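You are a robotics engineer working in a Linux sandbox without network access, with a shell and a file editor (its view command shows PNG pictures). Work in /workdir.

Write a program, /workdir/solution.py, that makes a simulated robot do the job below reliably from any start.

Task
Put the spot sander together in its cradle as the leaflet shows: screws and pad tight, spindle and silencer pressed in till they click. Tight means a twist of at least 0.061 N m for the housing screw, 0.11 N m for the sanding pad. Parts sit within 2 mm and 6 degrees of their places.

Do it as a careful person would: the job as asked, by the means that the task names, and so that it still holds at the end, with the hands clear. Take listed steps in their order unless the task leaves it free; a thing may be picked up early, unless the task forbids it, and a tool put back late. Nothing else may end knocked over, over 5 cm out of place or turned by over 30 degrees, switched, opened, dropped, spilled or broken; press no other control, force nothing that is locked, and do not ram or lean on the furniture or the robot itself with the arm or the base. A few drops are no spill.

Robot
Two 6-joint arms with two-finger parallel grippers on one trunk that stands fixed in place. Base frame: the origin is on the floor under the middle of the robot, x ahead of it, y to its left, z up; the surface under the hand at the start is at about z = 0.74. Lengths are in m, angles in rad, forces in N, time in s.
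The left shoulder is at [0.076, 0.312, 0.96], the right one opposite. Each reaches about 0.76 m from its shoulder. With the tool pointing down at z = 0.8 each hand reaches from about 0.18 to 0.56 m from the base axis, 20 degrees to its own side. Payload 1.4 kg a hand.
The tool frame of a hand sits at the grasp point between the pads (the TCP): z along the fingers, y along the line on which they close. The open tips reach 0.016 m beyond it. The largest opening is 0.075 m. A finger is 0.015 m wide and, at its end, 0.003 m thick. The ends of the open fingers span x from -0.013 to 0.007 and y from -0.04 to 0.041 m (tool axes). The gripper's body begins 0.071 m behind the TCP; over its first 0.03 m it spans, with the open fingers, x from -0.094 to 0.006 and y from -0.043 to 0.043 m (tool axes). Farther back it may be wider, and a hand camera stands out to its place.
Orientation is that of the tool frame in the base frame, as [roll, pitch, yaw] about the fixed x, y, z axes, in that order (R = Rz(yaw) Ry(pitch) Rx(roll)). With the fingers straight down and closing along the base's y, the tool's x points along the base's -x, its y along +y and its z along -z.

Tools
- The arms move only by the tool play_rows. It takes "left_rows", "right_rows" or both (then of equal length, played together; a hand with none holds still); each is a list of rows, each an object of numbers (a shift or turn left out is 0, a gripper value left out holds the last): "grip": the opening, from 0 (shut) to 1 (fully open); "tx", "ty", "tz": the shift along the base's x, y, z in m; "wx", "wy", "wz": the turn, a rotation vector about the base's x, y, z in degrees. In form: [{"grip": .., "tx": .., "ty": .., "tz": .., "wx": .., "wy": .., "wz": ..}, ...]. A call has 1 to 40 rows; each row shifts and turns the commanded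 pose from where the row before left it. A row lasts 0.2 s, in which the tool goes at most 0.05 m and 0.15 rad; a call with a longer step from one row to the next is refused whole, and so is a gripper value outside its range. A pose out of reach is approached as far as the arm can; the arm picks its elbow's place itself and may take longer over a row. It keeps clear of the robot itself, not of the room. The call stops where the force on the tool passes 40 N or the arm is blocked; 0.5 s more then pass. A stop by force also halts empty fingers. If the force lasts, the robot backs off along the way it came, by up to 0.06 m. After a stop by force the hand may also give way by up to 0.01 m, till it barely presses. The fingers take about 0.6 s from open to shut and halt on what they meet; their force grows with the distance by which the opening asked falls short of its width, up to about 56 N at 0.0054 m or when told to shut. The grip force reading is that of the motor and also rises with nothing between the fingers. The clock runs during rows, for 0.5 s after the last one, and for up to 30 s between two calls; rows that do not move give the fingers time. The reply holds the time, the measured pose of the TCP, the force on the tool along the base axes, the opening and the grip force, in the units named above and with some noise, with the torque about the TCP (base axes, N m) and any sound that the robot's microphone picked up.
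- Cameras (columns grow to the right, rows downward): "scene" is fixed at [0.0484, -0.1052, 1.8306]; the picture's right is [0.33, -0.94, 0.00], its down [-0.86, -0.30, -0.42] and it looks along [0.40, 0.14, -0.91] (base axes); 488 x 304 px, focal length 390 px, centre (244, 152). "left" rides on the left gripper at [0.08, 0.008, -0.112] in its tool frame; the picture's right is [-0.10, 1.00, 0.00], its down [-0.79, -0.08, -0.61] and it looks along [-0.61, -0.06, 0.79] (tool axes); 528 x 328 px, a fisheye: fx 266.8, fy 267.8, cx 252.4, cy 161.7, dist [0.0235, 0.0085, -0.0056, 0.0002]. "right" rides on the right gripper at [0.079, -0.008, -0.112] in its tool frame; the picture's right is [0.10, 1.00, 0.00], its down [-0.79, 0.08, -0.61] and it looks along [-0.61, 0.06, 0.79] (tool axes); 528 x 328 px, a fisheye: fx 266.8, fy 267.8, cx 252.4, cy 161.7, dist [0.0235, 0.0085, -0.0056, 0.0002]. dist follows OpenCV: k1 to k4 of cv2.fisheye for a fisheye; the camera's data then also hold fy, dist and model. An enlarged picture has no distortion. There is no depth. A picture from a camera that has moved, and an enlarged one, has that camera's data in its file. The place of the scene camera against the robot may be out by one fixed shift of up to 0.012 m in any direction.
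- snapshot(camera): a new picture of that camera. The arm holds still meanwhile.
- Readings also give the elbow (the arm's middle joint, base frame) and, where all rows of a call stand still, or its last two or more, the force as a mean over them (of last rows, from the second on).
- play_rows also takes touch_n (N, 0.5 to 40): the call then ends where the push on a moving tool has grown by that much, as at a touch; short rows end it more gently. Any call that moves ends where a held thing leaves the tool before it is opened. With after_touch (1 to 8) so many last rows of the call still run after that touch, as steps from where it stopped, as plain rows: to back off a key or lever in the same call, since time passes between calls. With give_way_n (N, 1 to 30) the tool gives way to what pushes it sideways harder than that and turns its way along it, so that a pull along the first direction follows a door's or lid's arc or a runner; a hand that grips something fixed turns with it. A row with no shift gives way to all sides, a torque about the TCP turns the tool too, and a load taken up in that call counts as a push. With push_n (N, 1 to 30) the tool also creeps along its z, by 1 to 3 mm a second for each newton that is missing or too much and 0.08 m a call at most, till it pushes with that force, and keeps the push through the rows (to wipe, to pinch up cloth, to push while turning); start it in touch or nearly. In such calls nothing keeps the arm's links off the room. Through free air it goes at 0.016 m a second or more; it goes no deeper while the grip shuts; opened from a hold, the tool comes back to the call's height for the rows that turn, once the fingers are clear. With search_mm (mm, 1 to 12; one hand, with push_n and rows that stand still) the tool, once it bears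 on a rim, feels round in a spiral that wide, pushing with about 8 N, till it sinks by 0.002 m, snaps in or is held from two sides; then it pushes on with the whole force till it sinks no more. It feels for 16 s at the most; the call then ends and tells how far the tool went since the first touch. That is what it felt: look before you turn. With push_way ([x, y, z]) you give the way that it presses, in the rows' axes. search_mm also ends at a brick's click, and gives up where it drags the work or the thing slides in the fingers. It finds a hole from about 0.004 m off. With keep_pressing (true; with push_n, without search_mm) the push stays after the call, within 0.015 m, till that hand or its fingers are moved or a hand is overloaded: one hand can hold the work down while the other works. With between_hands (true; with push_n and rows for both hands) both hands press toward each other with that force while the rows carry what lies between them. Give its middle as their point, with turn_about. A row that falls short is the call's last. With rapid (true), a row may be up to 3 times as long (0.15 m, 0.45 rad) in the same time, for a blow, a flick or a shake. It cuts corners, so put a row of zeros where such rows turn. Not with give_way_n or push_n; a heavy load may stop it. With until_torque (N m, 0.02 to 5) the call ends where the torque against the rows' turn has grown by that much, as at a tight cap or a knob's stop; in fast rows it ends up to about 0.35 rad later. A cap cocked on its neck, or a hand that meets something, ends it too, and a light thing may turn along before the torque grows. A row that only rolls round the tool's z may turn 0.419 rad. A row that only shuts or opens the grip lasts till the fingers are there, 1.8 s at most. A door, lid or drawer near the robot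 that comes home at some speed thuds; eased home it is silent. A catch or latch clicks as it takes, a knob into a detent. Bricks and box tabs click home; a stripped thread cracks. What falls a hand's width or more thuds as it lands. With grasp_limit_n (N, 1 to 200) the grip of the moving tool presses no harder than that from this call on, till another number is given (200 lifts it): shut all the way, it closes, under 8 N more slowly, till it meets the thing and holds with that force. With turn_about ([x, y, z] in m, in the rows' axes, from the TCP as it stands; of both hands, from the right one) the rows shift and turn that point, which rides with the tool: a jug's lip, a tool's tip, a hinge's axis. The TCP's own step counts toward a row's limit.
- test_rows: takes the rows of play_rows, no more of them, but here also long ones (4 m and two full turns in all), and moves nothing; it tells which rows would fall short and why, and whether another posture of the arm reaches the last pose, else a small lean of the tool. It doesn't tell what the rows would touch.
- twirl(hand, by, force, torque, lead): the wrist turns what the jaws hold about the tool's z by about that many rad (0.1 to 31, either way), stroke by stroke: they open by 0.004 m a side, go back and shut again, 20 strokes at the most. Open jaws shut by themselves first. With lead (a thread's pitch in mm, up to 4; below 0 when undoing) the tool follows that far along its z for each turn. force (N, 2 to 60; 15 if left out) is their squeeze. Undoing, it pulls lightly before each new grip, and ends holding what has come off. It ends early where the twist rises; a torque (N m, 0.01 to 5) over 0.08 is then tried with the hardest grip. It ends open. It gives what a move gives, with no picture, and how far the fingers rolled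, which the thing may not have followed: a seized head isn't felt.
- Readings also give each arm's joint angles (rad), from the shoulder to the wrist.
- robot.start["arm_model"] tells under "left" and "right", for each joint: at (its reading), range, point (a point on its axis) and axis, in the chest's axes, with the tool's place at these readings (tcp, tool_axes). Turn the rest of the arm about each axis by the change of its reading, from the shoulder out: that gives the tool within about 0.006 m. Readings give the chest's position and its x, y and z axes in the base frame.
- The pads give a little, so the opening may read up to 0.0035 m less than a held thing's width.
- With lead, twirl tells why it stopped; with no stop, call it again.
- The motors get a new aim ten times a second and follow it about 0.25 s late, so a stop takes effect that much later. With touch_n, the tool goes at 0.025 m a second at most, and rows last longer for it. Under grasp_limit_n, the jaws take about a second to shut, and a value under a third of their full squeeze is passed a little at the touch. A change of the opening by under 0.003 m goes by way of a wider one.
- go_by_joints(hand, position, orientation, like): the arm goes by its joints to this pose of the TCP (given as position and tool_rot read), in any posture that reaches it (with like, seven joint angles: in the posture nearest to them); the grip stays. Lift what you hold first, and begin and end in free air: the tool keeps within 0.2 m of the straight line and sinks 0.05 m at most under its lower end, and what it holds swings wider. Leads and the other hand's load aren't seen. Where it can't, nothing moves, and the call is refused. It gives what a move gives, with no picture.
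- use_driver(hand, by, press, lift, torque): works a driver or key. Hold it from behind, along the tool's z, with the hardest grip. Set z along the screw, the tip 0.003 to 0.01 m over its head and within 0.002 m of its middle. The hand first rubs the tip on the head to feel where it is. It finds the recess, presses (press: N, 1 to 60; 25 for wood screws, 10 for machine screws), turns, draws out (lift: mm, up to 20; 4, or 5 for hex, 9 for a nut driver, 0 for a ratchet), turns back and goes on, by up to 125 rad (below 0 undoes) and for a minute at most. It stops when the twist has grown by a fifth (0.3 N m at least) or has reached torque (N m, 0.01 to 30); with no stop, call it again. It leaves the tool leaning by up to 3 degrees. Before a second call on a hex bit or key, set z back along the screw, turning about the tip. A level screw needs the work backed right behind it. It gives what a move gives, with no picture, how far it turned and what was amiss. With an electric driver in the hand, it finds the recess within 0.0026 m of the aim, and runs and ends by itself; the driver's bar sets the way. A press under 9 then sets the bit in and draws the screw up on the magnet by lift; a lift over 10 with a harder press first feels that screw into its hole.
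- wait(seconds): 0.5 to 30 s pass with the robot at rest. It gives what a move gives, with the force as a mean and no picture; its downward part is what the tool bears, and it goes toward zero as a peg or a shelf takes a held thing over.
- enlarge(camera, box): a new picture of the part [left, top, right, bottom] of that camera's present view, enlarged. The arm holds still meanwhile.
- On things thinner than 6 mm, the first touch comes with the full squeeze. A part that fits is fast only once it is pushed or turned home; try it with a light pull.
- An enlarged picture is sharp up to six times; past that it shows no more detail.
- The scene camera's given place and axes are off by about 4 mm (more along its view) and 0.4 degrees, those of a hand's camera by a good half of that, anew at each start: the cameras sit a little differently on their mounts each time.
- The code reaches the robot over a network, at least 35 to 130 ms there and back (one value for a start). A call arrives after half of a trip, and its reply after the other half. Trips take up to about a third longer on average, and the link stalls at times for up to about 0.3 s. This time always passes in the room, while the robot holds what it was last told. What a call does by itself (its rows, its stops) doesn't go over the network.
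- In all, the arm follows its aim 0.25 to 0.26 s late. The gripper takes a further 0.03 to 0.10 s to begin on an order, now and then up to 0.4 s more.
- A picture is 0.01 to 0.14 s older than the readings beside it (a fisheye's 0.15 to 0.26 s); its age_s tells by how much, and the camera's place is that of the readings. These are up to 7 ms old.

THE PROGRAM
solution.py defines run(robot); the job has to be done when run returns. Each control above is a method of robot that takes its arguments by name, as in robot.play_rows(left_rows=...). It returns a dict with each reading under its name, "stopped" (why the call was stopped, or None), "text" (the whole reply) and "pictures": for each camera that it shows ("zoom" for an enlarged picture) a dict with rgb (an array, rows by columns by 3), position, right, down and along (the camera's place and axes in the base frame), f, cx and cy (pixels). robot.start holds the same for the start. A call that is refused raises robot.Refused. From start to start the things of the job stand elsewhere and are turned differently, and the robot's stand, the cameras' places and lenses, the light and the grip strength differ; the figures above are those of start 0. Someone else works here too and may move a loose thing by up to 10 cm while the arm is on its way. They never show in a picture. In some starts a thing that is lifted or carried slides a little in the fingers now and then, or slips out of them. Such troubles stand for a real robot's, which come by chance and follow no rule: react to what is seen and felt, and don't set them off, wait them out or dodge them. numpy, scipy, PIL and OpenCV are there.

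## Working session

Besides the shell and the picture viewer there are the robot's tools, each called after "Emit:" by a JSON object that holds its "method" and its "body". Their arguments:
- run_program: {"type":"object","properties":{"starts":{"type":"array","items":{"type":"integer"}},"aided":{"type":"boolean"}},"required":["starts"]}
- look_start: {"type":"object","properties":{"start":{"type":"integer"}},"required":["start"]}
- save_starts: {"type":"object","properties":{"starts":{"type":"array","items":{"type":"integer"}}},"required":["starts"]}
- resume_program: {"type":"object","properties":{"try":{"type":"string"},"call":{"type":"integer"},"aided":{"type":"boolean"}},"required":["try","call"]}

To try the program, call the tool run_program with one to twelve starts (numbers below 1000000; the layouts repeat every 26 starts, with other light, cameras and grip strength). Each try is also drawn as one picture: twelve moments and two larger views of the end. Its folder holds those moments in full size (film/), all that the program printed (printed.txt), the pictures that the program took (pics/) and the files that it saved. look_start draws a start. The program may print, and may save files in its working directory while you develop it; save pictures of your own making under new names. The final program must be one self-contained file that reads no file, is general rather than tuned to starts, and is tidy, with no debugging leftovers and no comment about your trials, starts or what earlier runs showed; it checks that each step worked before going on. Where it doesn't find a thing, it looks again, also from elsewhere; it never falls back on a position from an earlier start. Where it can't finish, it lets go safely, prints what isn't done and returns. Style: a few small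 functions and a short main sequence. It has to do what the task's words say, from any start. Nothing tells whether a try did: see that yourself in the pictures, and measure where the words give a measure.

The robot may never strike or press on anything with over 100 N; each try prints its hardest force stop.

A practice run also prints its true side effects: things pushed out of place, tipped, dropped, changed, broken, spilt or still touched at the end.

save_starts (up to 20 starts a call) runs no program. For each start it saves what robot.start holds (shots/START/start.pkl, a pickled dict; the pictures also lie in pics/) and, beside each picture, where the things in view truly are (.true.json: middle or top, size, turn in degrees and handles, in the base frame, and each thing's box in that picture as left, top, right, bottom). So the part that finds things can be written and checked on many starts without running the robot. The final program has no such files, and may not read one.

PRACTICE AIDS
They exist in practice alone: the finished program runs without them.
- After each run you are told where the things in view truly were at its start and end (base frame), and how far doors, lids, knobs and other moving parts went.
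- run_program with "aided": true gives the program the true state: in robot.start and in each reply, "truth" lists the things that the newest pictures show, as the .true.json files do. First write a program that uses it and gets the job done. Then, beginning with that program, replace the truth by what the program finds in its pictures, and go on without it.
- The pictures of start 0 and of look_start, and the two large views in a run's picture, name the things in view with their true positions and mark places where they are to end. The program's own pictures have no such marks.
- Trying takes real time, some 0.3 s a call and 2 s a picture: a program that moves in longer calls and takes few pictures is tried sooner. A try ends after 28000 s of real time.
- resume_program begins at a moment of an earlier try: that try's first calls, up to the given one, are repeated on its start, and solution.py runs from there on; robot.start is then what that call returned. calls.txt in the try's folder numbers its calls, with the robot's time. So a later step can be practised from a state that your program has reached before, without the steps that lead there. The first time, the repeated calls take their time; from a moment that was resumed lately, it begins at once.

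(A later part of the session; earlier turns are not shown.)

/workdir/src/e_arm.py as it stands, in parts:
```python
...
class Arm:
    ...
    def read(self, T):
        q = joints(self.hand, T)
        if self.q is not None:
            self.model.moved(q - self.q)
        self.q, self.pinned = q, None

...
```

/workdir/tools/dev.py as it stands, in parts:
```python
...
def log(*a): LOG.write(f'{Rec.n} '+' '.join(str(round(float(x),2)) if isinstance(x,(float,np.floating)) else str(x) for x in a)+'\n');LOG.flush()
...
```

Emit:
{"method": "run_program", "body": {"starts": [2,7,16,17,9,12,14,15,4,8,10,19], "aided": true}}

```text
start 2: the program ran to its end; ended at 2265 s after 1223 calls; force stops 0; side effects: none; picture: runs/025_start2/film.png
truly, at the start (base frame, m): ball bearing middle [0.384, 0.149, 0.744], turned 22.0 degrees; ball bearing middle [0.322, 0.05, 0.744], turned 34.0 degrees; bronze end plate middle [0.403, 0.0, 0.744], turned -16.0 degrees; slotted rotor middle [0.466, 0.149, 0.751], turned 128.0 degrees; motor cylinder middle [0.456, 0.368, 0.75], turned -48.0 degrees; rotor vane middle [0.57, 0.318, 0.757], turned 0.0 degrees; rotor vane middle [0.57, 0.284, 0.757], turned 0.0 degrees; grey end plate middle [0.552, -0.167, 0.744], turned -174.0 degrees; motor housing middle [0.426, -0.434, 0.768], turned 37.0 degrees; housing screw middle [0.485, -0.19, 0.777], turned -90.0 degrees; housing screw middle [0.485, -0.222, 0.777], turned -90.0 degrees; housing screw middle [0.485, -0.254, 0.777], turned -90.0 degrees; sander spindle middle [0.574, -0.38, 0.754], turned 58.0 degrees; exhaust silencer middle [0.485, -0.292, 0.79], turned -90.0 degrees; sanding pad middle [0.59, -0.235, 0.789], turned -90.0 degrees; sander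 head middle [0.51, -0.029, 0.782], turned -90.0 degrees
truly, at the end (base frame, m): ball bearing middle [0.511, 0.009, 0.779], turned 44.0 degrees; ball bearing middle [0.51, 0.008, 0.813], turned 57.0 degrees; bronze end plate middle [0.51, 0.009, 0.782], turned -90.0 degrees; slotted rotor middle [0.51, 0.009, 0.795], turned -164.0 degrees; motor cylinder middle [0.51, 0.009, 0.796], turned -90.0 degrees; grey end plate middle [0.51, 0.008, 0.81], turned -90.0 degrees; motor housing middle [0.51, 0.008, 0.806], turned -90.0 degrees; housing screw middle [0.51, 0.042, 0.799], turned 174.0 degrees; housing screw middle [0.482, -0.008, 0.799], turned -109.0 degrees; housing screw middle [0.539, -0.007, 0.799], turned 175.0 degrees; sander spindle middle [0.51, 0.009, 0.812], turned 81.0 degrees; exhaust silencer middle [0.511, -0.057, 0.783], turned -147.0 degrees; sanding pad middle [0.51, 0.009, 0.855], turned -59.0 degrees; tee handle hex key middle [0.589, -0.333, 0.806], turned -90.0 degrees; sander head middle [0.51, -0.03, 0.782], turned -90.0 degrees

start 7: the program ran to its end; ended at 1856 s after 981 calls; force stops 0; side effects: none; picture: runs/025_start7/film.png
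truly, at the start (base frame, m): ball bearing middle [0.485, 0.455, 0.744], turned -178.0 degrees; ball bearing middle [0.629, 0.029, 0.744], turned 109.0 degrees; bronze end plate middle [0.35, 0.357, 0.744], turned 141.0 degrees; slotted rotor middle [0.306, 0.251, 0.751], turned -91.0 degrees; motor cylinder middle [0.413, -0.003, 0.75], turned -115.0 degrees; rotor vane middle [0.57, 0.418, 0.757], turned 0.0 degrees; grey end plate middle [0.295, 0.043, 0.744], turned -138.0 degrees; motor housing middle [0.369, -0.179, 0.768], turned 78.0 degrees; housing screw middle [0.485, -0.09, 0.777], turned -90.0 degrees; housing screw middle [0.485, -0.122, 0.777], turned -90.0 degrees; housing screw middle [0.485, -0.154, 0.777], turned -90.0 degrees; sander spindle middle [0.606, -0.068, 0.754], turned -149.0 degrees; exhaust silencer middle [0.485, -0.192, 0.79], turned -90.0 degrees; sanding pad middle [0.59, -0.135, 0.789], turned -90.0 degrees; tee handle hex key middle [0.589, -0.233, 0.806], turned -90.0 degrees
truly, at the end (base frame, m): ball bearing middle [0.511, 0.111, 0.779], turned 168.0 degrees; ball bearing middle [0.511, 0.111, 0.813], turned 137.0 degrees; bronze end plate middle [0.511, 0.111, 0.782], turned -90.0 degrees; slotted rotor middle [0.511, 0.111, 0.795], turned -18.0 degrees; motor cylinder middle [0.511, 0.111, 0.796], turned -90.0 degrees; grey end plate middle [0.511, 0.111, 0.81], turned -90.0 degrees; motor housing middle [0.511, 0.111, 0.806], turned -90.0 degrees; housing screw middle [0.511, 0.143, 0.799], turned -107.0 degrees; housing screw middle [0.482, 0.094, 0.799], turned 172.0 degrees; housing screw middle [0.539, 0.094, 0.799], turned -146.0 degrees; sander spindle middle [0.511, 0.111, 0.812], turned 112.0 degrees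; exhaust silencer middle [0.511, 0.045, 0.783], turned -81.0 degrees; sanding pad middle [0.511, 0.111, 0.855], turned -66.0 degrees; tee handle hex key middle [0.589, -0.233, 0.806], turned -90.0 degrees; sander head middle [0.511, 0.072, 0.782], turned -90.0 degrees

start 16: the program ran to its end; ended at 1816 s after 961 calls; force stops 1, the hardest at 40 N; side effects: none; picture: runs/025_start16/film.png
truly, at the start (base frame, m): ball bearing middle [0.325, 0.034, 0.744], turned 20.0 degrees; ball bearing middle [0.401, -0.061, 0.744], turned -14.0 degrees; bronze end plate middle [0.522, 0.419, 0.744], turned 25.0 degrees; slotted rotor middle [0.627, -0.024, 0.751], turned -145.0 degrees; motor cylinder middle [0.493, 0.261, 0.75], turned -173.0 degrees; grey end plate middle [0.334, -0.277, 0.744], turned 129.0 degrees; motor housing middle [0.346, -0.146, 0.768], turned -118.0 degrees; housing screw middle [0.485, -0.19, 0.777], turned -90.0 degrees; housing screw middle [0.485, -0.222, 0.777], turned -90.0 degrees; housing screw middle [0.485, -0.254, 0.777], turned -90.0 degrees; sander spindle middle [0.526, -0.125, 0.754], turned -62.0 degrees; exhaust silencer middle [0.485, -0.292, 0.79], turned -90.0 degrees; sanding pad middle [0.59, -0.235, 0.789], turned -90.0 degrees; tee handle hex key middle [0.589, -0.333, 0.806], turned -90.0 degrees
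truly, at the end (base frame, m): ball bearing middle [0.51, 0.009, 0.779], turned -30.0 degrees; ball bearing middle [0.51, 0.009, 0.813], turned -23.0 degrees; bronze end plate middle [0.51, 0.009, 0.782], turned -90.0 degrees; slotted rotor middle [0.51, 0.009, 0.795], turned -92.0 degrees; grey end plate middle [0.51, 0.009, 0.81], turned -90.0 degrees; motor housing middle [0.51, 0.009, 0.806], turned -90.0 degrees; housing screw middle [0.51, 0.042, 0.799], turned 152.0 degrees; housing screw middle [0.482, -0.007, 0.799], turned -110.0 degrees; housing screw middle [0.539, -0.007, 0.799], turned -122.0 degrees; sander spindle middle [0.51, 0.009, 0.812], turned 38.0 degrees; exhaust silencer middle [0.511, -0.057, 0.783], turned -94.0 degrees; sanding pad middle [0.51, 0.009, 0.855], turned -62.0 degrees; tee handle hex key middle [0.589, -0.333, 0.806], turned -90.0 degrees; sander head middle [0.51, -0.03, 0.782], turned -90.0 degrees

start 17: the program ran to its end; ended at 1902 s after 1009 calls; force stops 1, the hardest at 40 N; side effects: none; picture: runs/025_start17/film.png
truly, at the start (base frame, m): ball bearing middle [0.35, -0.007, 0.744], turned 176.0 degrees; ball bearing middle [0.414, 0.212, 0.744], turned 19.0 degrees; bronze end plate middle [0.361, 0.293, 0.744], turned 49.0 degrees; slotted rotor middle [0.476, 0.125, 0.751], turned 37.0 degrees; motor cylinder middle [0.331, 0.067, 0.75], turned 7.0 degrees; rotor vane middle [0.57, 0.318, 0.757], turned 0.0 degrees; rotor vane middle [0.57, 0.284, 0.757], turned 0.0 degrees; grey end plate middle [0.418, 0.047, 0.744], turned 81.0 degrees; motor housing middle [0.549, -0.486, 0.768], turned 65.0 degrees; housing screw middle [0.485, -0.19, 0.777], turned -90.0 degrees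; housing screw middle [0.485, -0.222, 0.777], turned -90.0 degrees; housing screw middle [0.485, -0.254, 0.777], turned -90.0 degrees; sander spindle middle [0.387, -0.237, 0.754], turned 176.0 degrees; exhaust silencer middle [0.485, -0.292, 0.79], turned -90.0 degrees; sanding pad middle [0.59, -0.235, 0.789], turned -90.0 degrees; sander head middle [0.51, -0.029, 0.782], turned -90.0 degrees
truly, at the end (base frame, m): ball bearing middle [0.51, 0.009, 0.779], turned 130.0 degrees; ball bearing middle [0.51, 0.009, 0.813], turned 8.0 degrees; bronze end plate middle [0.51, 0.009, 0.782], turned -90.0 degrees; slotted rotor middle [0.51, 0.009, 0.795], turned 125.0 degrees; motor cylinder middle [0.51, 0.009, 0.796], turned -90.0 degrees; grey end plate middle [0.51, 0.009, 0.81], turned -90.0 degrees; motor housing middle [0.51, 0.01, 0.806], turned -90.0 degrees; housing screw middle [0.51, 0.042, 0.799], turned -159.0 degrees; housing screw middle [0.482, -0.007, 0.799], turned -114.0 degrees; housing screw middle [0.539, -0.007, 0.799], turned -131.0 degrees; sander spindle middle [0.51, 0.009, 0.812], turned -98.0 degrees; exhaust silencer middle [0.51, -0.057, 0.783], turned -81.0 degrees; sanding pad middle [0.51, 0.009, 0.855], turned -60.0 degrees; tee handle hex key middle [0.589, -0.333, 0.806], turned -90.0 degrees; sander head middle [0.51, -0.03, 0.782], turned -90.0 degrees

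start 9: the program ran to its end; ended at 2007 s after 1086 calls; force stops 0; side effects: none; picture: runs/025_start9/film.png
truly, at the start (base frame, m): ball bearing middle [0.408, 0.203, 0.744], turned -178.0 degrees; ball bearing middle [0.572, -0.145, 0.744], turned 132.0 degrees; bronze end plate middle [0.701, 0.368, 0.744], turned 59.0 degrees; slotted rotor middle [0.459, 0.349, 0.751], turned 163.0 degrees; motor cylinder middle [0.49, 0.234, 0.75], turned 162.0 degrees; rotor vane middle [0.57, 0.318, 0.757], turned 0.0 degrees; grey end plate middle [0.414, 0.097, 0.744], turned -132.0 degrees; motor housing middle [0.38, -0.409, 0.768], turned 13.0 degrees; housing screw middle [0.485, -0.19, 0.777], turned -90.0 degrees; housing screw middle [0.485, -0.222, 0.777], turned -90.0 degrees; housing screw middle [0.485, -0.254, 0.777], turned -90.0 degrees; sander spindle middle [0.424, -0.149, 0.754], turned -79.0 degrees; exhaust silencer middle [0.485, -0.292, 0.79], turned -90.0 degrees; sanding pad middle [0.59, -0.235, 0.789], turned -90.0 degrees; tee handle hex key middle [0.589, -0.333, 0.806], turned -90.0 degrees
truly, at the end (base frame, m): ball bearing middle [0.51, 0.008, 0.779], turned -166.0 degrees; ball bearing middle [0.51, 0.008, 0.813], turned 139.0 degrees; bronze end plate middle [0.51, 0.008, 0.782], turned -90.0 degrees; slotted rotor middle [0.51, 0.008, 0.795], turned -160.0 degrees; grey end plate middle [0.51, 0.008, 0.81], turned -89.0 degrees; motor housing middle [0.51, 0.008, 0.806], turned -90.0 degrees; housing screw middle [0.51, 0.041, 0.799], turned -175.0 degrees; housing screw middle [0.482, -0.008, 0.799], turned -175.0 degrees; housing screw middle [0.539, -0.008, 0.799], turned 176.0 degrees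; sander spindle middle [0.51, 0.009, 0.812], turned 8.0 degrees; exhaust silencer middle [0.511, -0.057, 0.783], turned -172.0 degrees; sanding pad middle [0.51, 0.009, 0.855], turned -64.0 degrees; tee handle hex key middle [0.589, -0.333, 0.806], turned -90.0 degrees; sander head middle [0.51, -0.03, 0.782], turned -90.0 degrees

start 12: the program ran to its end; ended at 1958 s after 1027 calls; force stops 0; side effects: none; picture: runs/025_start12/film.png
truly, at the start (base frame, m): ball bearing middle [0.567, -0.125, 0.744], turned 147.0 degrees; ball bearing middle [0.361, -0.056, 0.744], turned -132.0 degrees; bronze end plate middle [0.396, 0.069, 0.744], turned 44.0 degrees; slotted rotor middle [0.434, 0.28, 0.751], turned 146.0 degrees; motor cylinder middle [0.537, 0.381, 0.75], turned -91.0 degrees; grey end plate middle [0.348, -0.2, 0.744], turned 123.0 degrees; motor housing middle [0.413, -0.481, 0.768], turned 119.0 degrees; housing screw middle [0.485, -0.19, 0.777], turned -90.0 degrees; housing screw middle [0.485, -0.222, 0.777], turned -90.0 degrees; housing screw middle [0.485, -0.254, 0.777], turned -90.0 degrees; sander spindle middle [0.321, -0.306, 0.754], turned 74.0 degrees; exhaust silencer middle [0.485, -0.292, 0.79], turned -90.0 degrees; sanding pad middle [0.59, -0.235, 0.789], turned -90.0 degrees; sander head middle [0.51, -0.029, 0.782], turned -90.0 degrees; tee handle hex key middle [0.589, -0.333, 0.806], turned -90.0 degrees
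truly, at the end (base frame, m): ball bearing middle [0.51, 0.009, 0.779], turned -75.0 degrees; bronze end plate middle [0.51, 0.009, 0.782], turned -90.0 degrees; slotted rotor middle [0.51, 0.009, 0.795], turned -165.0 degrees; motor cylinder middle [0.51, 0.009, 0.796], turned -90.0 degrees; grey end plate middle [0.51, 0.009, 0.81], turned -90.0 degrees; motor housing middle [0.51, 0.008, 0.806], turned -90.0 degrees; housing screw middle [0.51, 0.042, 0.799], turned 152.0 degrees; housing screw middle [0.482, -0.007, 0.799], turned 167.0 degrees; housing screw middle [0.539, -0.007, 0.799], turned -143.0 degrees; sander spindle middle [0.51, 0.009, 0.812], turned 108.0 degrees; exhaust silencer middle [0.511, -0.057, 0.783], turned -86.0 degrees; sanding pad middle [0.51, 0.009, 0.855], turned -58.0 degrees; tee handle hex key middle [0.589, -0.333, 0.806], turned -90.0 degrees; sander head middle [0.51, -0.03, 0.782], turned -90.0 degrees

start 14: the program ran to its end; ended at 1723 s after 927 calls; force stops 1, the hardest at 40 N; side effects: none; picture: runs/025_start14/film.png
truly, at the start (base frame, m): ball bearing middle [0.405, 0.29, 0.744], turned -21.0 degrees; ball bearing middle [0.357, -0.035, 0.744], turned 57.0 degrees; bronze end plate middle [0.415, 0.21, 0.744], turned -125.0 degrees; slotted rotor middle [0.413, -0.202, 0.751], turned -99.0 degrees; motor cylinder middle [0.464, 0.12, 0.75], turned 12.0 degrees; grey end plate middle [0.405, -0.314, 0.744], turned 9.0 degrees; motor housing middle [0.423, -0.502, 0.768], turned -41.0 degrees; housing screw middle [0.485, -0.24, 0.777], turned -90.0 degrees; housing screw middle [0.485, -0.272, 0.777], turned -90.0 degrees; housing screw middle [0.485, -0.304, 0.777],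 turned -90.0 degrees; sander spindle middle [0.377, -0.111, 0.754], turned 22.0 degrees; exhaust silencer middle [0.485, -0.342, 0.79], turned -90.0 degrees; sanding pad middle [0.59, -0.285, 0.789], turned -90.0 degrees; tee handle hex key middle [0.589, -0.383, 0.806], turned -90.0 degrees
truly, at the end (base frame, m): ball bearing middle [0.511, -0.039, 0.813], turned -46.0 degrees; ball bearing middle [0.511, -0.039, 0.779], turned 23.0 degrees; bronze end plate middle [0.511, -0.039, 0.782], turned -90.0 degrees; slotted rotor middle [0.511, -0.039, 0.795], turned 128.0 degrees; motor cylinder middle [0.511, -0.039, 0.796], turned -90.0 degrees; grey end plate middle [0.511, -0.039, 0.81], turned -90.0 degrees; motor housing middle [0.511, -0.039, 0.806], turned -90.0 degrees; housing screw middle [0.511, -0.007, 0.799], turned -151.0 degrees; housing screw middle [0.482, -0.056, 0.799], turned -180.0 degrees; housing screw middle [0.539, -0.056, 0.799], turned -158.0 degrees; sander spindle middle [0.511, -0.039, 0.812], turned 73.0 degrees; exhaust silencer middle [0.511, -0.105, 0.783], turned -65.0 degrees; sanding pad middle [0.511, -0.039, 0.855], turned -63.0 degrees; tee handle hex key middle [0.589, -0.383, 0.806], turned -90.0 degrees; sander head middle [0.511, -0.078, 0.782], turned -90.0 degrees

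start 15: the program ran to its end; ended at 1899 s after 1032 calls; force stops 0; side effects: none; picture: runs/025_start15/film.png
truly, at the start (base frame, m): ball bearing middle [0.501, 0.24, 0.744], turned 160.0 degrees; ball bearing middle [0.424, -0.242, 0.744], turned -125.0 degrees; bronze end plate middle [0.409, 0.086, 0.744], turned 169.0 degrees; slotted rotor middle [0.517, 0.059, 0.751], turned 56.0 degrees; motor cylinder middle [0.415, -0.138, 0.75], turned 38.0 degrees; grey end plate middle [0.329, -0.133, 0.744], turned 96.0 degrees; motor housing middle [0.373, -0.416, 0.768], turned 88.0 degrees; housing screw middle [0.485, -0.29, 0.777], turned -90.0 degrees; housing screw middle [0.485, -0.322, 0.777], turned -90.0 degrees; housing screw middle [0.485, -0.354, 0.777], turned -90.0 degrees; sander spindle middle [0.395, -0.556, 0.754], turned 45.0 degrees; exhaust silencer middle [0.485, -0.392, 0.79], turned -90.0 degrees; sanding pad middle [0.59, -0.335, 0.789], turned -90.0 degrees; tee handle hex key middle [0.589, -0.433, 0.806], turned -90.0 degrees
truly, at the end (base frame, m): ball bearing middle [0.511, -0.09, 0.779], turned -128.0 degrees; bronze end plate middle [0.511, -0.09, 0.782], turned -90.0 degrees; slotted rotor middle [0.511, -0.09, 0.795], turned -160.0 degrees; motor cylinder middle [0.511, -0.09, 0.796], turned -90.0 degrees; grey end plate middle [0.511, -0.09, 0.81], turned -90.0 degrees; motor housing middle [0.511, -0.09, 0.806], turned -90.0 degrees; housing screw middle [0.511, -0.057, 0.799], turned 135.0 degrees; housing screw middle [0.482, -0.106, 0.799], turned -144.0 degrees; housing screw middle [0.539, -0.106, 0.799], turned -148.0 degrees; sander spindle middle [0.511, -0.09, 0.812], turned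 29.0 degrees; exhaust silencer middle [0.511, -0.156, 0.783], turned -66.0 degrees; sanding pad middle [0.511, -0.09, 0.855], turned -62.0 degrees; tee handle hex key middle [0.589, -0.433, 0.806], turned -90.0 degrees; sander head middle [0.511, -0.129, 0.782], turned -90.0 degrees

start 4: the program ran to its end; ended at 1837 s after 938 calls; force stops 0; side effects: none; picture: runs/025_start4/film.png
truly, at the start (base frame, m): ball bearing middle [0.536, 0.105, 0.744], turned 90.0 degrees; ball bearing middle [0.615, -0.147, 0.744], turned 71.0 degrees; bronze end plate middle [0.343, 0.104, 0.744], turned 23.0 degrees; slotted rotor middle [0.46, 0.093, 0.751], turned 133.0 degrees; motor cylinder middle [0.477, 0.306, 0.75], turned -176.0 degrees; rotor vane middle [0.57, 0.268, 0.757], turned 0.0 degrees; rotor vane middle [0.57, 0.234, 0.757], turned 0.0 degrees; grey end plate middle [0.419, -0.081, 0.744], turned 70.0 degrees; motor housing middle [0.374, -0.444, 0.768], turned 82.0 degrees; housing screw middle [0.485, -0.24, 0.777], turned -90.0 degrees; housing screw middle [0.485, -0.272, 0.777], turned -90.0 degrees; housing screw middle [0.485, -0.304, 0.777], turned -90.0 degrees; sander spindle middle [0.375, -0.253, 0.754], turned 107.0 degrees; exhaust silencer middle [0.485, -0.342, 0.79], turned -90.0 degrees; sanding pad middle [0.59, -0.285, 0.789], turned -90.0 degrees; sander head middle [0.51, -0.079, 0.782], turned -90.0 degrees
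truly, at the end (base frame, m): ball bearing middle [0.51, -0.039, 0.813], turned 57.0 degrees; ball bearing middle [0.511, -0.039, 0.779], turned 81.0 degrees; bronze end plate middle [0.511, -0.039, 0.782], turned -89.0 degrees; slotted rotor middle [0.511, -0.039, 0.795], turned 54.0 degrees; grey end plate middle [0.511, -0.039, 0.81], turned -89.0 degrees; motor housing middle [0.511, -0.039, 0.806], turned -90.0 degrees; housing screw middle [0.51, -0.007, 0.799], turned -158.0 degrees; housing screw middle [0.482, -0.056, 0.799], turned -146.0 degrees; housing screw middle [0.539, -0.056, 0.799], turned 152.0 degrees; sander spindle middle [0.51, -0.039, 0.812], turned 109.0 degrees; exhaust silencer middle [0.511, -0.105, 0.783], turned -70.0 degrees; sanding pad middle [0.51, -0.039, 0.855], turned -60.0 degrees; tee handle hex key middle [0.589, -0.383, 0.806], turned -90.0 degrees; sander head middle [0.51, -0.078, 0.782], turned -90.0 degrees

start 8: the program ran to its end; ended at 1631 s after 860 calls; force stops 0; side effects: none; picture: runs/025_start8/film.png
truly, at the start (base frame, m): ball bearing middle [0.434, -0.051, 0.744], turned -56.0 degrees; ball bearing middle [0.342, -0.291, 0.744], turned 107.0 degrees; bronze end plate middle [0.408, 0.309, 0.744], turned 25.0 degrees; slotted rotor middle [0.609, 0.131, 0.751], turned -14.0 degrees; motor cylinder middle [0.508, 0.127, 0.75], turned -174.0 degrees; grey end plate middle [0.373, -0.154, 0.744], turned -114.0 degrees; motor housing middle [0.349, -0.379, 0.768], turned 16.0 degrees; housing screw middle [0.485, -0.24, 0.777], turned -90.0 degrees; housing screw middle [0.485, -0.272, 0.777], turned -90.0 degrees; housing screw middle [0.485, -0.304, 0.777], turned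 -90.0 degrees; sander spindle middle [0.411, -0.252, 0.754], turned 22.0 degrees; exhaust silencer middle [0.485, -0.342, 0.79], turned -90.0 degrees; sanding pad middle [0.59, -0.285, 0.789], turned -90.0 degrees; sander head middle [0.51, -0.079, 0.782], turned -90.0 degrees; tee handle hex key middle [0.589, -0.383, 0.806], turned -90.0 degrees
truly, at the end (base frame, m): ball bearing middle [0.511, -0.04, 0.813], turned -27.0 degrees; ball bearing middle [0.511, -0.04, 0.779], turned 113.0 degrees; bronze end plate middle [0.51, -0.04, 0.782], turned -90.0 degrees; motor cylinder middle [0.51, -0.04, 0.796], turned -90.0 degrees; grey end plate middle [0.51, -0.04, 0.81], turned -90.0 degrees; motor housing middle [0.51, -0.04, 0.806], turned -90.0 degrees; housing screw middle [0.51, -0.007, 0.799], turned 168.0 degrees; housing screw middle [0.482, -0.056, 0.799], turned 144.0 degrees; housing screw middle [0.539, -0.056, 0.799], turned -173.0 degrees; sander spindle middle [0.511, -0.04, 0.812], turned 98.0 degrees; exhaust silencer middle [0.511, -0.106, 0.783], turned -74.0 degrees; sanding pad middle [0.511, -0.04, 0.855], turned -61.0 degrees; tee handle hex key middle [0.589, -0.383, 0.806], turned -90.0 degrees; sander head middle [0.511, -0.079, 0.782], turned -90.0 degrees

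start 10: the program ran to its end; ended at 1676 s after 890 calls; force stops 0; side effects: none; picture: runs/025_start10/film.png
truly, at the start (base frame, m): ball bearing middle [0.442, 0.221, 0.744], turned -161.0 degrees; ball bearing middle [0.451, 0.112, 0.744], turned -165.0 degrees; bronze end plate middle [0.451, 0.295, 0.744], turned 17.0 degrees; slotted rotor middle [0.483, 0.37, 0.751], turned -119.0 degrees; motor cylinder middle [0.363, 0.126, 0.75], turned -137.0 degrees; rotor vane middle [0.57, 0.318, 0.757], turned 0.0 degrees; rotor vane middle [0.57, 0.284, 0.757], turned 0.0 degrees; rotor vane middle [0.57, 0.25, 0.757], turned 0.0 degrees; grey end plate middle [0.356, -0.314, 0.744], turned -139.0 degrees; motor housing middle [0.542, -0.43, 0.768], turned -9.0 degrees; housing screw middle [0.485, -0.19, 0.777], turned -90.0 degrees; housing screw middle [0.485, -0.222, 0.777], turned -90.0 degrees; housing screw middle [0.485, -0.254, 0.777], turned -90.0 degrees; sander spindle middle [0.382, -0.16, 0.754], turned 99.0 degrees; exhaust silencer middle [0.485, -0.292, 0.79], turned -90.0 degrees; sanding pad middle [0.59, -0.235, 0.789], turned -90.0 degrees
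truly, at the end (base frame, m): ball bearing middle [0.511, 0.01, 0.779], turned -154.0 degrees; ball bearing middle [0.511, 0.01, 0.813], turned -165.0 degrees; bronze end plate middle [0.511, 0.01, 0.782], turned -90.0 degrees; slotted rotor middle [0.511, 0.01, 0.795], turned 127.0 degrees; motor cylinder middle [0.511, 0.01, 0.796], turned -90.0 degrees; grey end plate middle [0.511, 0.01, 0.81], turned -90.0 degrees; motor housing middle [0.51, 0.009, 0.806], turned -90.0 degrees; housing screw middle [0.511, 0.043, 0.799], turned 149.0 degrees; housing screw middle [0.482, -0.006, 0.799], turned -145.0 degrees; housing screw middle [0.539, -0.006, 0.799], turned 175.0 degrees; sander spindle middle [0.511, 0.01, 0.812], turned 47.0 degrees; exhaust silencer middle [0.511, -0.056, 0.783], turned -83.0 degrees; sanding pad middle [0.511, 0.01, 0.855], turned -67.0 degrees; tee handle hex key middle [0.589, -0.333, 0.806], turned -90.0 degrees

start 19: the program ran to its end; ended at 1999 s after 1263 calls; force stops 0; side effects: motor vane is still touched; picture: runs/025_start19/film.png
truly, at the start (base frame, m): ball bearing middle [0.573, 0.178, 0.744], turned -4.0 degrees; ball bearing middle [0.281, -0.225, 0.744], turned 81.0 degrees; bronze end plate middle [0.4, 0.157, 0.744], turned -83.0 degrees; slotted rotor middle [0.278, -0.032, 0.751], turned 176.0 degrees; motor cylinder middle [0.47, 0.256, 0.75], turned -88.0 degrees; rotor vane middle [0.52, 0.168, 0.757], turned 0.0 degrees; rotor vane middle [0.52, 0.134, 0.757], turned 0.0 degrees; grey end plate middle [0.553, -0.237, 0.744], turned -87.0 degrees; motor housing middle [0.316, -0.517, 0.768], turned -25.0 degrees; housing screw middle [0.435, -0.34, 0.777], turned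 -90.0 degrees; housing screw middle [0.435, -0.372, 0.777], turned -90.0 degrees; housing screw middle [0.435, -0.404, 0.777], turned -90.0 degrees; sander spindle middle [0.312, -0.315, 0.754], turned -160.0 degrees; exhaust silencer middle [0.435, -0.442, 0.79], turned -90.0 degrees; sanding pad middle [0.54, -0.385, 0.789], turned -90.0 degrees; sander head middle [0.46, -0.179, 0.782], turned -90.0 degrees
truly, at the end (base frame, m): ball bearing middle [0.573, 0.178, 0.744], turned -4.0 degrees; ball bearing middle [0.46, -0.141, 0.779], turned 52.0 degrees; bronze end plate middle [0.46, -0.141, 0.782], turned -90.0 degrees; slotted rotor middle [0.461, -0.142, 0.797], turned 96.0 degrees; motor cylinder middle [0.46, -0.141, 0.796], turned -90.0 degrees; rotor vane middle [0.473, -0.144, 0.825], turned -16.0 degrees; rotor vane middle [0.46, 0.032, 0.75], turned -33.0 degrees; rotor vane middle [0.449, -0.138, 0.799], turned -12.0 degrees; grey end plate middle [0.553, -0.237, 0.744], turned -87.0 degrees; motor housing middle [0.316, -0.517, 0.768], turned -25.0 degrees; housing screw middle [0.435, -0.34, 0.777], turned -90.0 degrees; housing screw middle [0.435, -0.372, 0.777], turned -90.0 degrees; housing screw middle [0.435, -0.404, 0.777], turned -90.0 degrees; sander spindle middle [0.312, -0.315, 0.754], turned -160.0 degrees; exhaust silencer middle [0.435, -0.442, 0.79], turned -90.0 degrees; sanding pad middle [0.54, -0.385, 0.789], turned -90.0 degrees
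failed: 8 the vane does not go in
```

```bash
cd /workdir; for s in 2 7 16 17 9 12 14 15 4 8 10 19; do echo "== $s"; grep -E "TROUBLE|FAILED|END|crack" runs/025_start$s/log.txt | cut -c1-150; done
```

```text
== 2
399 TROUBLE the second bearing does not go in
509 TROUBLE the second bearing does not go in
614 TROUBLE the second bearing does not go in
1223 END real 6197 cpu 190 sim 2265.3
== 7
981 END real 5136 cpu 119 sim 1855.5
== 16
44 TROUBLE the first bearing is not where it was
961 END real 4759 cpu 134 sim 1816.5
== 17
245 TROUBLE the fingers missed the vane
412 TROUBLE the housing is not where it was
872 TROUBLE the spindle is not where it was
1009 END real 4944 cpu 152 sim 1902.0
== 9
49 TROUBLE the first bearing slipped out of the fingers
1009 TROUBLE the pad slipped out of the fingers
1086 END real 5270 cpu 131 sim 2007.1
== 12
1027 END real 5238 cpu 119 sim 1957.7
== 14
927 END real 4679 cpu 123 sim 1723.1
== 15
558 TROUBLE the fingers miss the screw
605 TROUBLE the fingers miss the screw
1032 END real 5537 cpu 125 sim 1898.6
== 4
938 END real 4743 cpu 120 sim 1837.0
== 8
860 END real 4578 cpu 111 sim 1630.7
== 10
295 TROUBLE the grey plate is not where it was
890 END real 4816 cpu 125 sim 1675.5
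== 19
236 TROUBLE the cradle is out of sight
369 TROUBLE the vane does not go in
502 TROUBLE the vane does not go in
635 TROUBLE the vane does not go in
768 TROUBLE the vane does not go in
768 FAILED 8 the vane does not go in 
884 TROUBLE the vane does not go in
975 TROUBLE the vane does not go in
1066 TROUBLE the vane does not go in
1207 TROUBLE the vane does not go in
1263 END real 6305 cpu 489 sim 1998.8
```

```bash
cd /workdir; cat tools/an19.py; grep -n -E "variant|hard|YAW" runs/025_start7/log.txt | cut -c1-140 | head -90
```

```text
import re,glob,sys,numpy as np
for f in sorted(glob.glob(f'/workdir/runs/{sys.argv[1]}_*/log.txt')):
    t=open(f).read();Y={}
    for blk in re.split(r'===== ',t)[1:]:
        k=int(blk.split()[0])
        for n,p,y in re.findall(r'TRUE (housing screw|sanding pad|sander spindle) \[(.*?)\] (\S+)',blk):
            p=[float(x) for x in p.split()];i='pad' if 'pad' in n else 'spi' if 'spin' in n else 's1' if p[1]>0 else 's2' if p[0]<0 else 's3'
            Y.setdefault(i,[]).append((k,int(p[2]),int(float(y))))
    o=[]
    for i in('s1','s2','s3','pad'):
        if i in Y: a,b=Y[i][0],Y[i][-1];o.append(f'{i} {a[2]}->{b[2]} d={(a[2]-b[2]+180)%360-180}')
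    print(f.split('start')[1].split('/')[0],' | '.join(o),Y.get('spi'))
335:483       h YAW -65.0 z 64.0
338:488       q YAW -152.0 z 64.0 left 6.5
340:489       q YAW 127.0 z 64.0 left 6.26
342:490       q YAW 5.0 z 64.0 left 6.01
345:495       h YAW 7.0 z 64.0
357:512       h YAW 30.0 z 62.0
363:522       h YAW -144.0 z 62.0
374:534       q YAW 163.0 z 60.0 left 1.37
376:535       q YAW 78.0 z 60.0 left 1.12
378:536       q YAW -9.0 z 60.0 left 0.88
380:537       q YAW -95.0 z 59.0 left 0.63
382:538       q YAW -104.0 z 59.0 left 0.39
384:539       q YAW -121.0 z 59.0 left 0.14
387:544       h YAW -121.0 z 59.0
389:548       variant 1
390:549    hard 88.0 False  w 7.1 [-2.64  1.07  4.01]
393:554       h YAW -124.0 z 59.0
395:557       variant 1
396:558    hard 88.0 False  w 7.1 [-0.55  1.08  4.16]
399:563       h YAW -126.0 z 59.0
401:566       variant 1
402:567    hard 88.0 False  w 6.5 [-4.86  1.89  3.66]
405:572       h YAW -128.0 z 59.0
407:575       variant 1
408:576    hard 88.0 False  w 7.1 [-2.96  1.59  4.11]
411:581       h YAW -130.0 z 59.0
413:584       variant 1
415:585    hard 0.0 True the torque grew by the amount  w 6.8 [-0.86  0.64  3.23]
418:590       h YAW -129.0 z 59.0
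420:594       variant 1
422:595    hard 4.0 True the torque grew by the amount  w 6.8 [-1.1   0.31  3.27]
424:598       h YAW -129.0 z 59.0
433:602       h YAW -62.0 z 64.0
436:606       q YAW -162.0 z 64.0 left 6.5
438:607       q YAW 90.0 z 64.0 left 6.18
454:622       q YAW 74.0 z 60.0 left 1.34
456:623       q YAW -45.0 z 59.0 left 1.02
458:624       q YAW -127.0 z 59.0 left 0.7
461:625       q YAW -128.0 z 59.0 left 0.38
464:630       h YAW -128.0 z 59.0
467:634       q YAW -128.0 z 59.0 left 0.18
470:639       h YAW -128.0 z 59.0
472:644       variant 2
474:645    hard 64.0 False  the held thing left the tool; w 0.0
477:650       h YAW -138.0 z 59.0
479:653       variant 2
481:654    hard 76.0 False  the held thing left the tool; w 0.0
484:659       h YAW -158.0 z 59.0
486:662       variant 2
488:663    hard 108.0 False  the held thing left the tool; w 0.0
491:668       h YAW 171.0 z 59.0
493:671       variant 2
495:672    hard 64.0 False  the held thing left the tool; w 0.0
498:677       h YAW 167.0 z 59.0
500:680       variant 2
502:681    hard 28.0 True the torque grew by the amount  w 6.1 [-2.67 -0.84  3.58]
505:686       h YAW 167.0 z 59.0
507:689       variant 2
509:690    hard 28.0 True the torque grew by the amount  w 6.1 [-2.24 -1.09  3.85]
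511:693       h YAW 168.0 z 59.0
520:697       h YAW -60.0 z 64.0
523:701       q YAW -115.0 z 64.0 left 6.5
525:702       q YAW -171.0 z 64.0 left 6.33
527:703       q YAW 133.0 z 64.0 left 6.17
556:731       q YAW -79.0 z 60.0 left 1.5
558:732       q YAW -138.0 z 60.0 left 1.33
560:733       q YAW 162.0 z 60.0 left 1.17
562:734       q YAW 102.0 z 60.0 left 1.0
564:735       q YAW 42.0 z 60.0 left 0.83
566:736       q YAW -31.0 z 59.0 left 0.67
568:737       q YAW -89.0 z 59.0 left 0.5
570:738       q YAW -101.0 z 59.0 left 0.33
572:739       q YAW -117.0 z 59.0 left 0.17
575:744       h YAW -117.0 z 59.0
577:748       variant 3
578:749    hard 60.0 False  w 7.1 [-0.84  2.78  2.4 ]
581:754       h YAW -119.0 z 59.0
583:757       variant 3
584:758    hard 60.0 False  w 6.8 [-1.36  2.1   2.54]
587:763       h YAW -121.0 z 59.0
589:766       variant 3
590:767    hard 60.0 False  w 6.5 [-1.65  1.2   2.81]
593:772       h YAW -143.0 z 59.0
595:775       variant 3
596:776    hard 60.0 False  w 6.5 [-1.29  2.11  2.35]
599:781       h YAW -146.0 z 59.0
601:784       variant 3
602:785    hard 60.0 False  w 6.1 [-1.39  2.13  2.49]
605:790       h YAW -146.0 z 59.0
607:793       variant 3
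```

```bash
cd /workdir; cat > tools/an23.py <<'E'
import re,glob,sys
for f in sorted(glob.glob(f'/workdir/runs/{sys.argv[1]}_*/log.txt')):
    t=open(f).read()
    for blk in re.split(r'===== ',t)[1:]:
        k=int(blk.split()[0])
        if k not in(16,17,18):continue
        ys=re.findall(r'(q|h) YAW (\S+)|variant (\d)|hard (\S+) (True|False) (.*?) ?w (\S+)',blk)
        y0=None;o=[];v=None
        for a,y,vv,deg,test,why,w in ys:
            if vv: 
                if v is None:o.append('|')
                v=vv
            elif deg: o.append(f"({float(deg):.0f}{'T' if 'torque' in why else 'L' if 'left' in why else ''})")
            else:
                if y0 is None:y0=float(y)
                d=(y0-float(y)+180)%360-180
                if a=='h' : o.append(f'{d:.0f}')
        i=o.index('|') if '|' in o else 0
        print('v',v,f.split('start')[1].split('/')[0],k,'y0',y0,' '.join(o[max(i-1,0):]))
E
python3 tools/an23.py 025 | sort; python3 tools/an19.py 025 | cut -c1-120; grep -n "def firm_stroke" -A32 src/h_hands.py
```

```text
v 0 10 18 y0 -65.0 46 | (48) 51 (48) 63 (48) 66 (44) 67 (48) 73 (48) 74 (48) 119 (28T) 121 (0T) 120
v 0 14 18 y0 -67.0 28 | (48) 44 (48) 91 (28L) 91 (48) 91 (48) 91 (48) 91 (48) 91 (0T) 92 (0T) 92
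v 0 15 17 y0 -64.0 48 | (104L) 49 (104L) 53 (100L) 91 (0T) 92 (4T) 97
v 0 16 18 y0 -57.0 33 | (24L) 39 (48) 54 (48) 56 (44) 61 (48) 61 (48) 61 (44) 66 (24T) 66 (24T) 66
v 0 17 17 y0 -55.0 55 | (96L) 53 (100L) 56 (100L) 58 (100L) 58 (20T) 58 58 (16T) 60
v 0 2 16 y0 -65.0 45 | (108) 56 (108) 123 (108) 123 (4T) 126 (0T) 127
v 0 4 16 y0 -66.0 51 | (96L) 80 (96) 82 (92L) 96 (96L) 96 (16T) 96 (16T) 95
v 0 9 16 y0 -68.0 109 | (116) 110 (68L) 113 (80L) 112 (80L) 112 (4T) 112 (0T) 112
v 1 12 16 y0 -70.0 74 | (80L) 74 (84L) 75 (116) 150 (88L) 150 (12T) 149 (12T) 149
v 1 15 18 y0 -62.0 43 | (88) 68 (88) 82 (88) 82 (88) 82 (24T) 82 (32T) 81 (28T) 86 (20T) 86
v 1 17 18 y0 -66.0 38 | (60) 46 (60) 58 (60) 60 (56) 63 (60) 65 (60) 65 (4T) 65 (0T) 65
v 1 2 17 y0 -64.0 50 | (84L) 44 (68L) 60 (64L) 63 (56L) 63 (60L) 63 (0T) 62 (4T) 62
v 1 4 17 y0 -61.0 58 | (60L) 60 (40L) 57 (52L) 63 (48L) 64 (56L) 66 (116) 88 (0T) 88 (0T) 88
v 1 7 16 y0 -65.0 56 | (88) 59 (88) 61 (88) 63 (88) 65 (0T) 64 (4T) 64
v 1 8 16 y0 -61.0 51 | (104) 54 (104) 70 (104) 139 (0T) 139 (16L) 139 (0T) 142
v 1 9 17 y0 -64.0 60 | (56L) 64 (52L) 65 (64L) 80 (60L) 81 (56L) 80 (68L) 81 (16T) 98 (16T) 114
v 2 10 16 y0 -71.0 67 | (112) 149 (96L) 151 (92L) 150 (16T) 151 (16T) 150
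v 2 12 17 y0 -66.0 47 | (68L) 77 (12L) 77 (20L) 77 78 (8L) 77 77 (28L) 77 78 77 (28L) 77 (60L) 128 (16L) 127 (0L) 127 (20L) 127 127 127 (64L) 135 134 (0T) 134 (0T) 134
v 2 14 16 y0 -67.0 69 | (92L) 89 (96L) 90 (32L) 86 (36L) 86 (96L) 87 (88) 88 (88L) 87 (12T) 88 (12T) 88
v 2 16 16 y0 -64.0 49 | (116) 88 (80L) 88 (116) 149 (8T) 149 (8T) 149
v 2 2 18 y0 -67.0 45 | (48) 47 (48) 80 (48) 80 (48) 80 (48) 80 (48) 119 (48) 119 (0T) 118 (28T) 118
v 2 4 18 y0 -66.0 55 | (52) 91 (8L) 90 (28L) 92 (28L) 91 (52) 92 (28L) 92 (52) 93 (52) 143 (0T) 142 (0T) 142
v 2 7 17 y0 -62.0 66 | (64L) 76 (76L) 96 (108L) 127 (64L) 131 (28T) 131 (28T) 130
v 2 8 17 y0 -67.0 70 | (112L) 102 (96L) 105 (88L) 104 (80L) 145 (0T) 148 (4T) 151
v 2 9 18 y0 -68.0 57 | (36) 62 (40) 77 (40) 77 77 (40) 115 (40) 115 (40) 115 (40) 115 (40) 115 (16T) 115 (20T) 117
v 3 10 17 y0 -65.0 97 | (92L) 96 (88L) 96 (96L) 105 (92L) 104 (8T) 103 (8T) 104
v 3 12 18 y0 -67.0 29 | (40) 44 (40) 56 (40) 56 (40) 60 (40) 61 (40) 75 (40) 77 (40) 77 (0T) 76 (0T) 76
v 3 14 17 y0 -67.0 100 | (100L) 100 (96L) 101 (112L) 118 (28T) 118 (28T) 119
v 3 15 16 y0 -66.0 42 | (76) 99 (76) 123 123 122 122 (72) 130 129 129 128 (72) 129 (72) 140 140 (72) 153 (72) 160 (72) 166 166 (8T) 167 (8T) 167
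v 3 16 17 y0 -62.0 47 | (96L) 49 (108L) 57 (48) 58 (64L) 58 (24T) 59 (24T) 59
v 3 17 16 y0 -65.0 56 | (104L) 96 (96L) 96 (92L) 96 (96L) 97 (16T) 97 (16T) 97
v 3 7 18 y0 -60.0 57 | (60) 59 (60) 61 (60) 83 (60) 86 (60) 86 (0T) 86 (0T) 86
v 3 8 18 y0 -62.0 48 | (48) 49 (48) 64 (48) 64 (48) 64 (48) 66 (48) 102 (48) 112 (0T) 111 (4T) 111
10 s1 -71->150 d=139 | s2 -64->-145 d=81 | s3 -64->175 d=121 | pad -67->-67 d=0 [(19, 72, 47)]
12 s1 -69->152 d=139 | s2 -65->167 d=128 | s3 -65->-143 d=78 | pad -58->-58 d=0 [(19, 72, 108)]
14 s1 -67->-152 d=85 | s2 -65->179 d=116 | s3 -65->-159 d=94 | pad -64->-63 d=-1 [(19, 72, 72)]
15 s1 -66->134 d=160 | s2 -65->-145 d=80 | s3 -60->-148 d=88 | pad -64->-62 d=-2 [(19, 72, 29)]
16 s1 -64->151 d=145 | s2 -61->-111 d=50 | s3 -55->-123 d=68 | pad -62->-62 d=0 [(19, 72, 38)]
17 s1 -65->-159 d=94 | s2 -55->-114 d=59 | s3 -66->-131 d=65 | pad -62->-60 d=-2 [(19, 72, -98)]
19  None
2 s1 -65->174 d=121 | s2 -64->-110 d=46 | s3 -67->175 d=118 | pad -60->-59 d=-1 [(19, 72, 81)]
4 s1 -66->-157 d=91 | s2 -61->-145 d=84 | s3 -66->152 d=142 | pad -61->-60 d=-1 [(19, 72, 110)]
7 s1 -65->-107 d=42 | s2 -61->172 d=127 | s3 -60->-146 d=86 | pad -67->-66 d=-1 [(19, 72, 112)]
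8 s1 -61->168 d=131 | s2 -65->144 d=151 | s3 -61->-173 d=112 | pad -62->-61 d=-1 [(19, 72, 98)]
9 s1 -68->-176 d=108 | s2 -64->-176 d=112 | s3 -67->175 d=118 | pad -65->-64 d=-1 [(19, 72, 8)]
```

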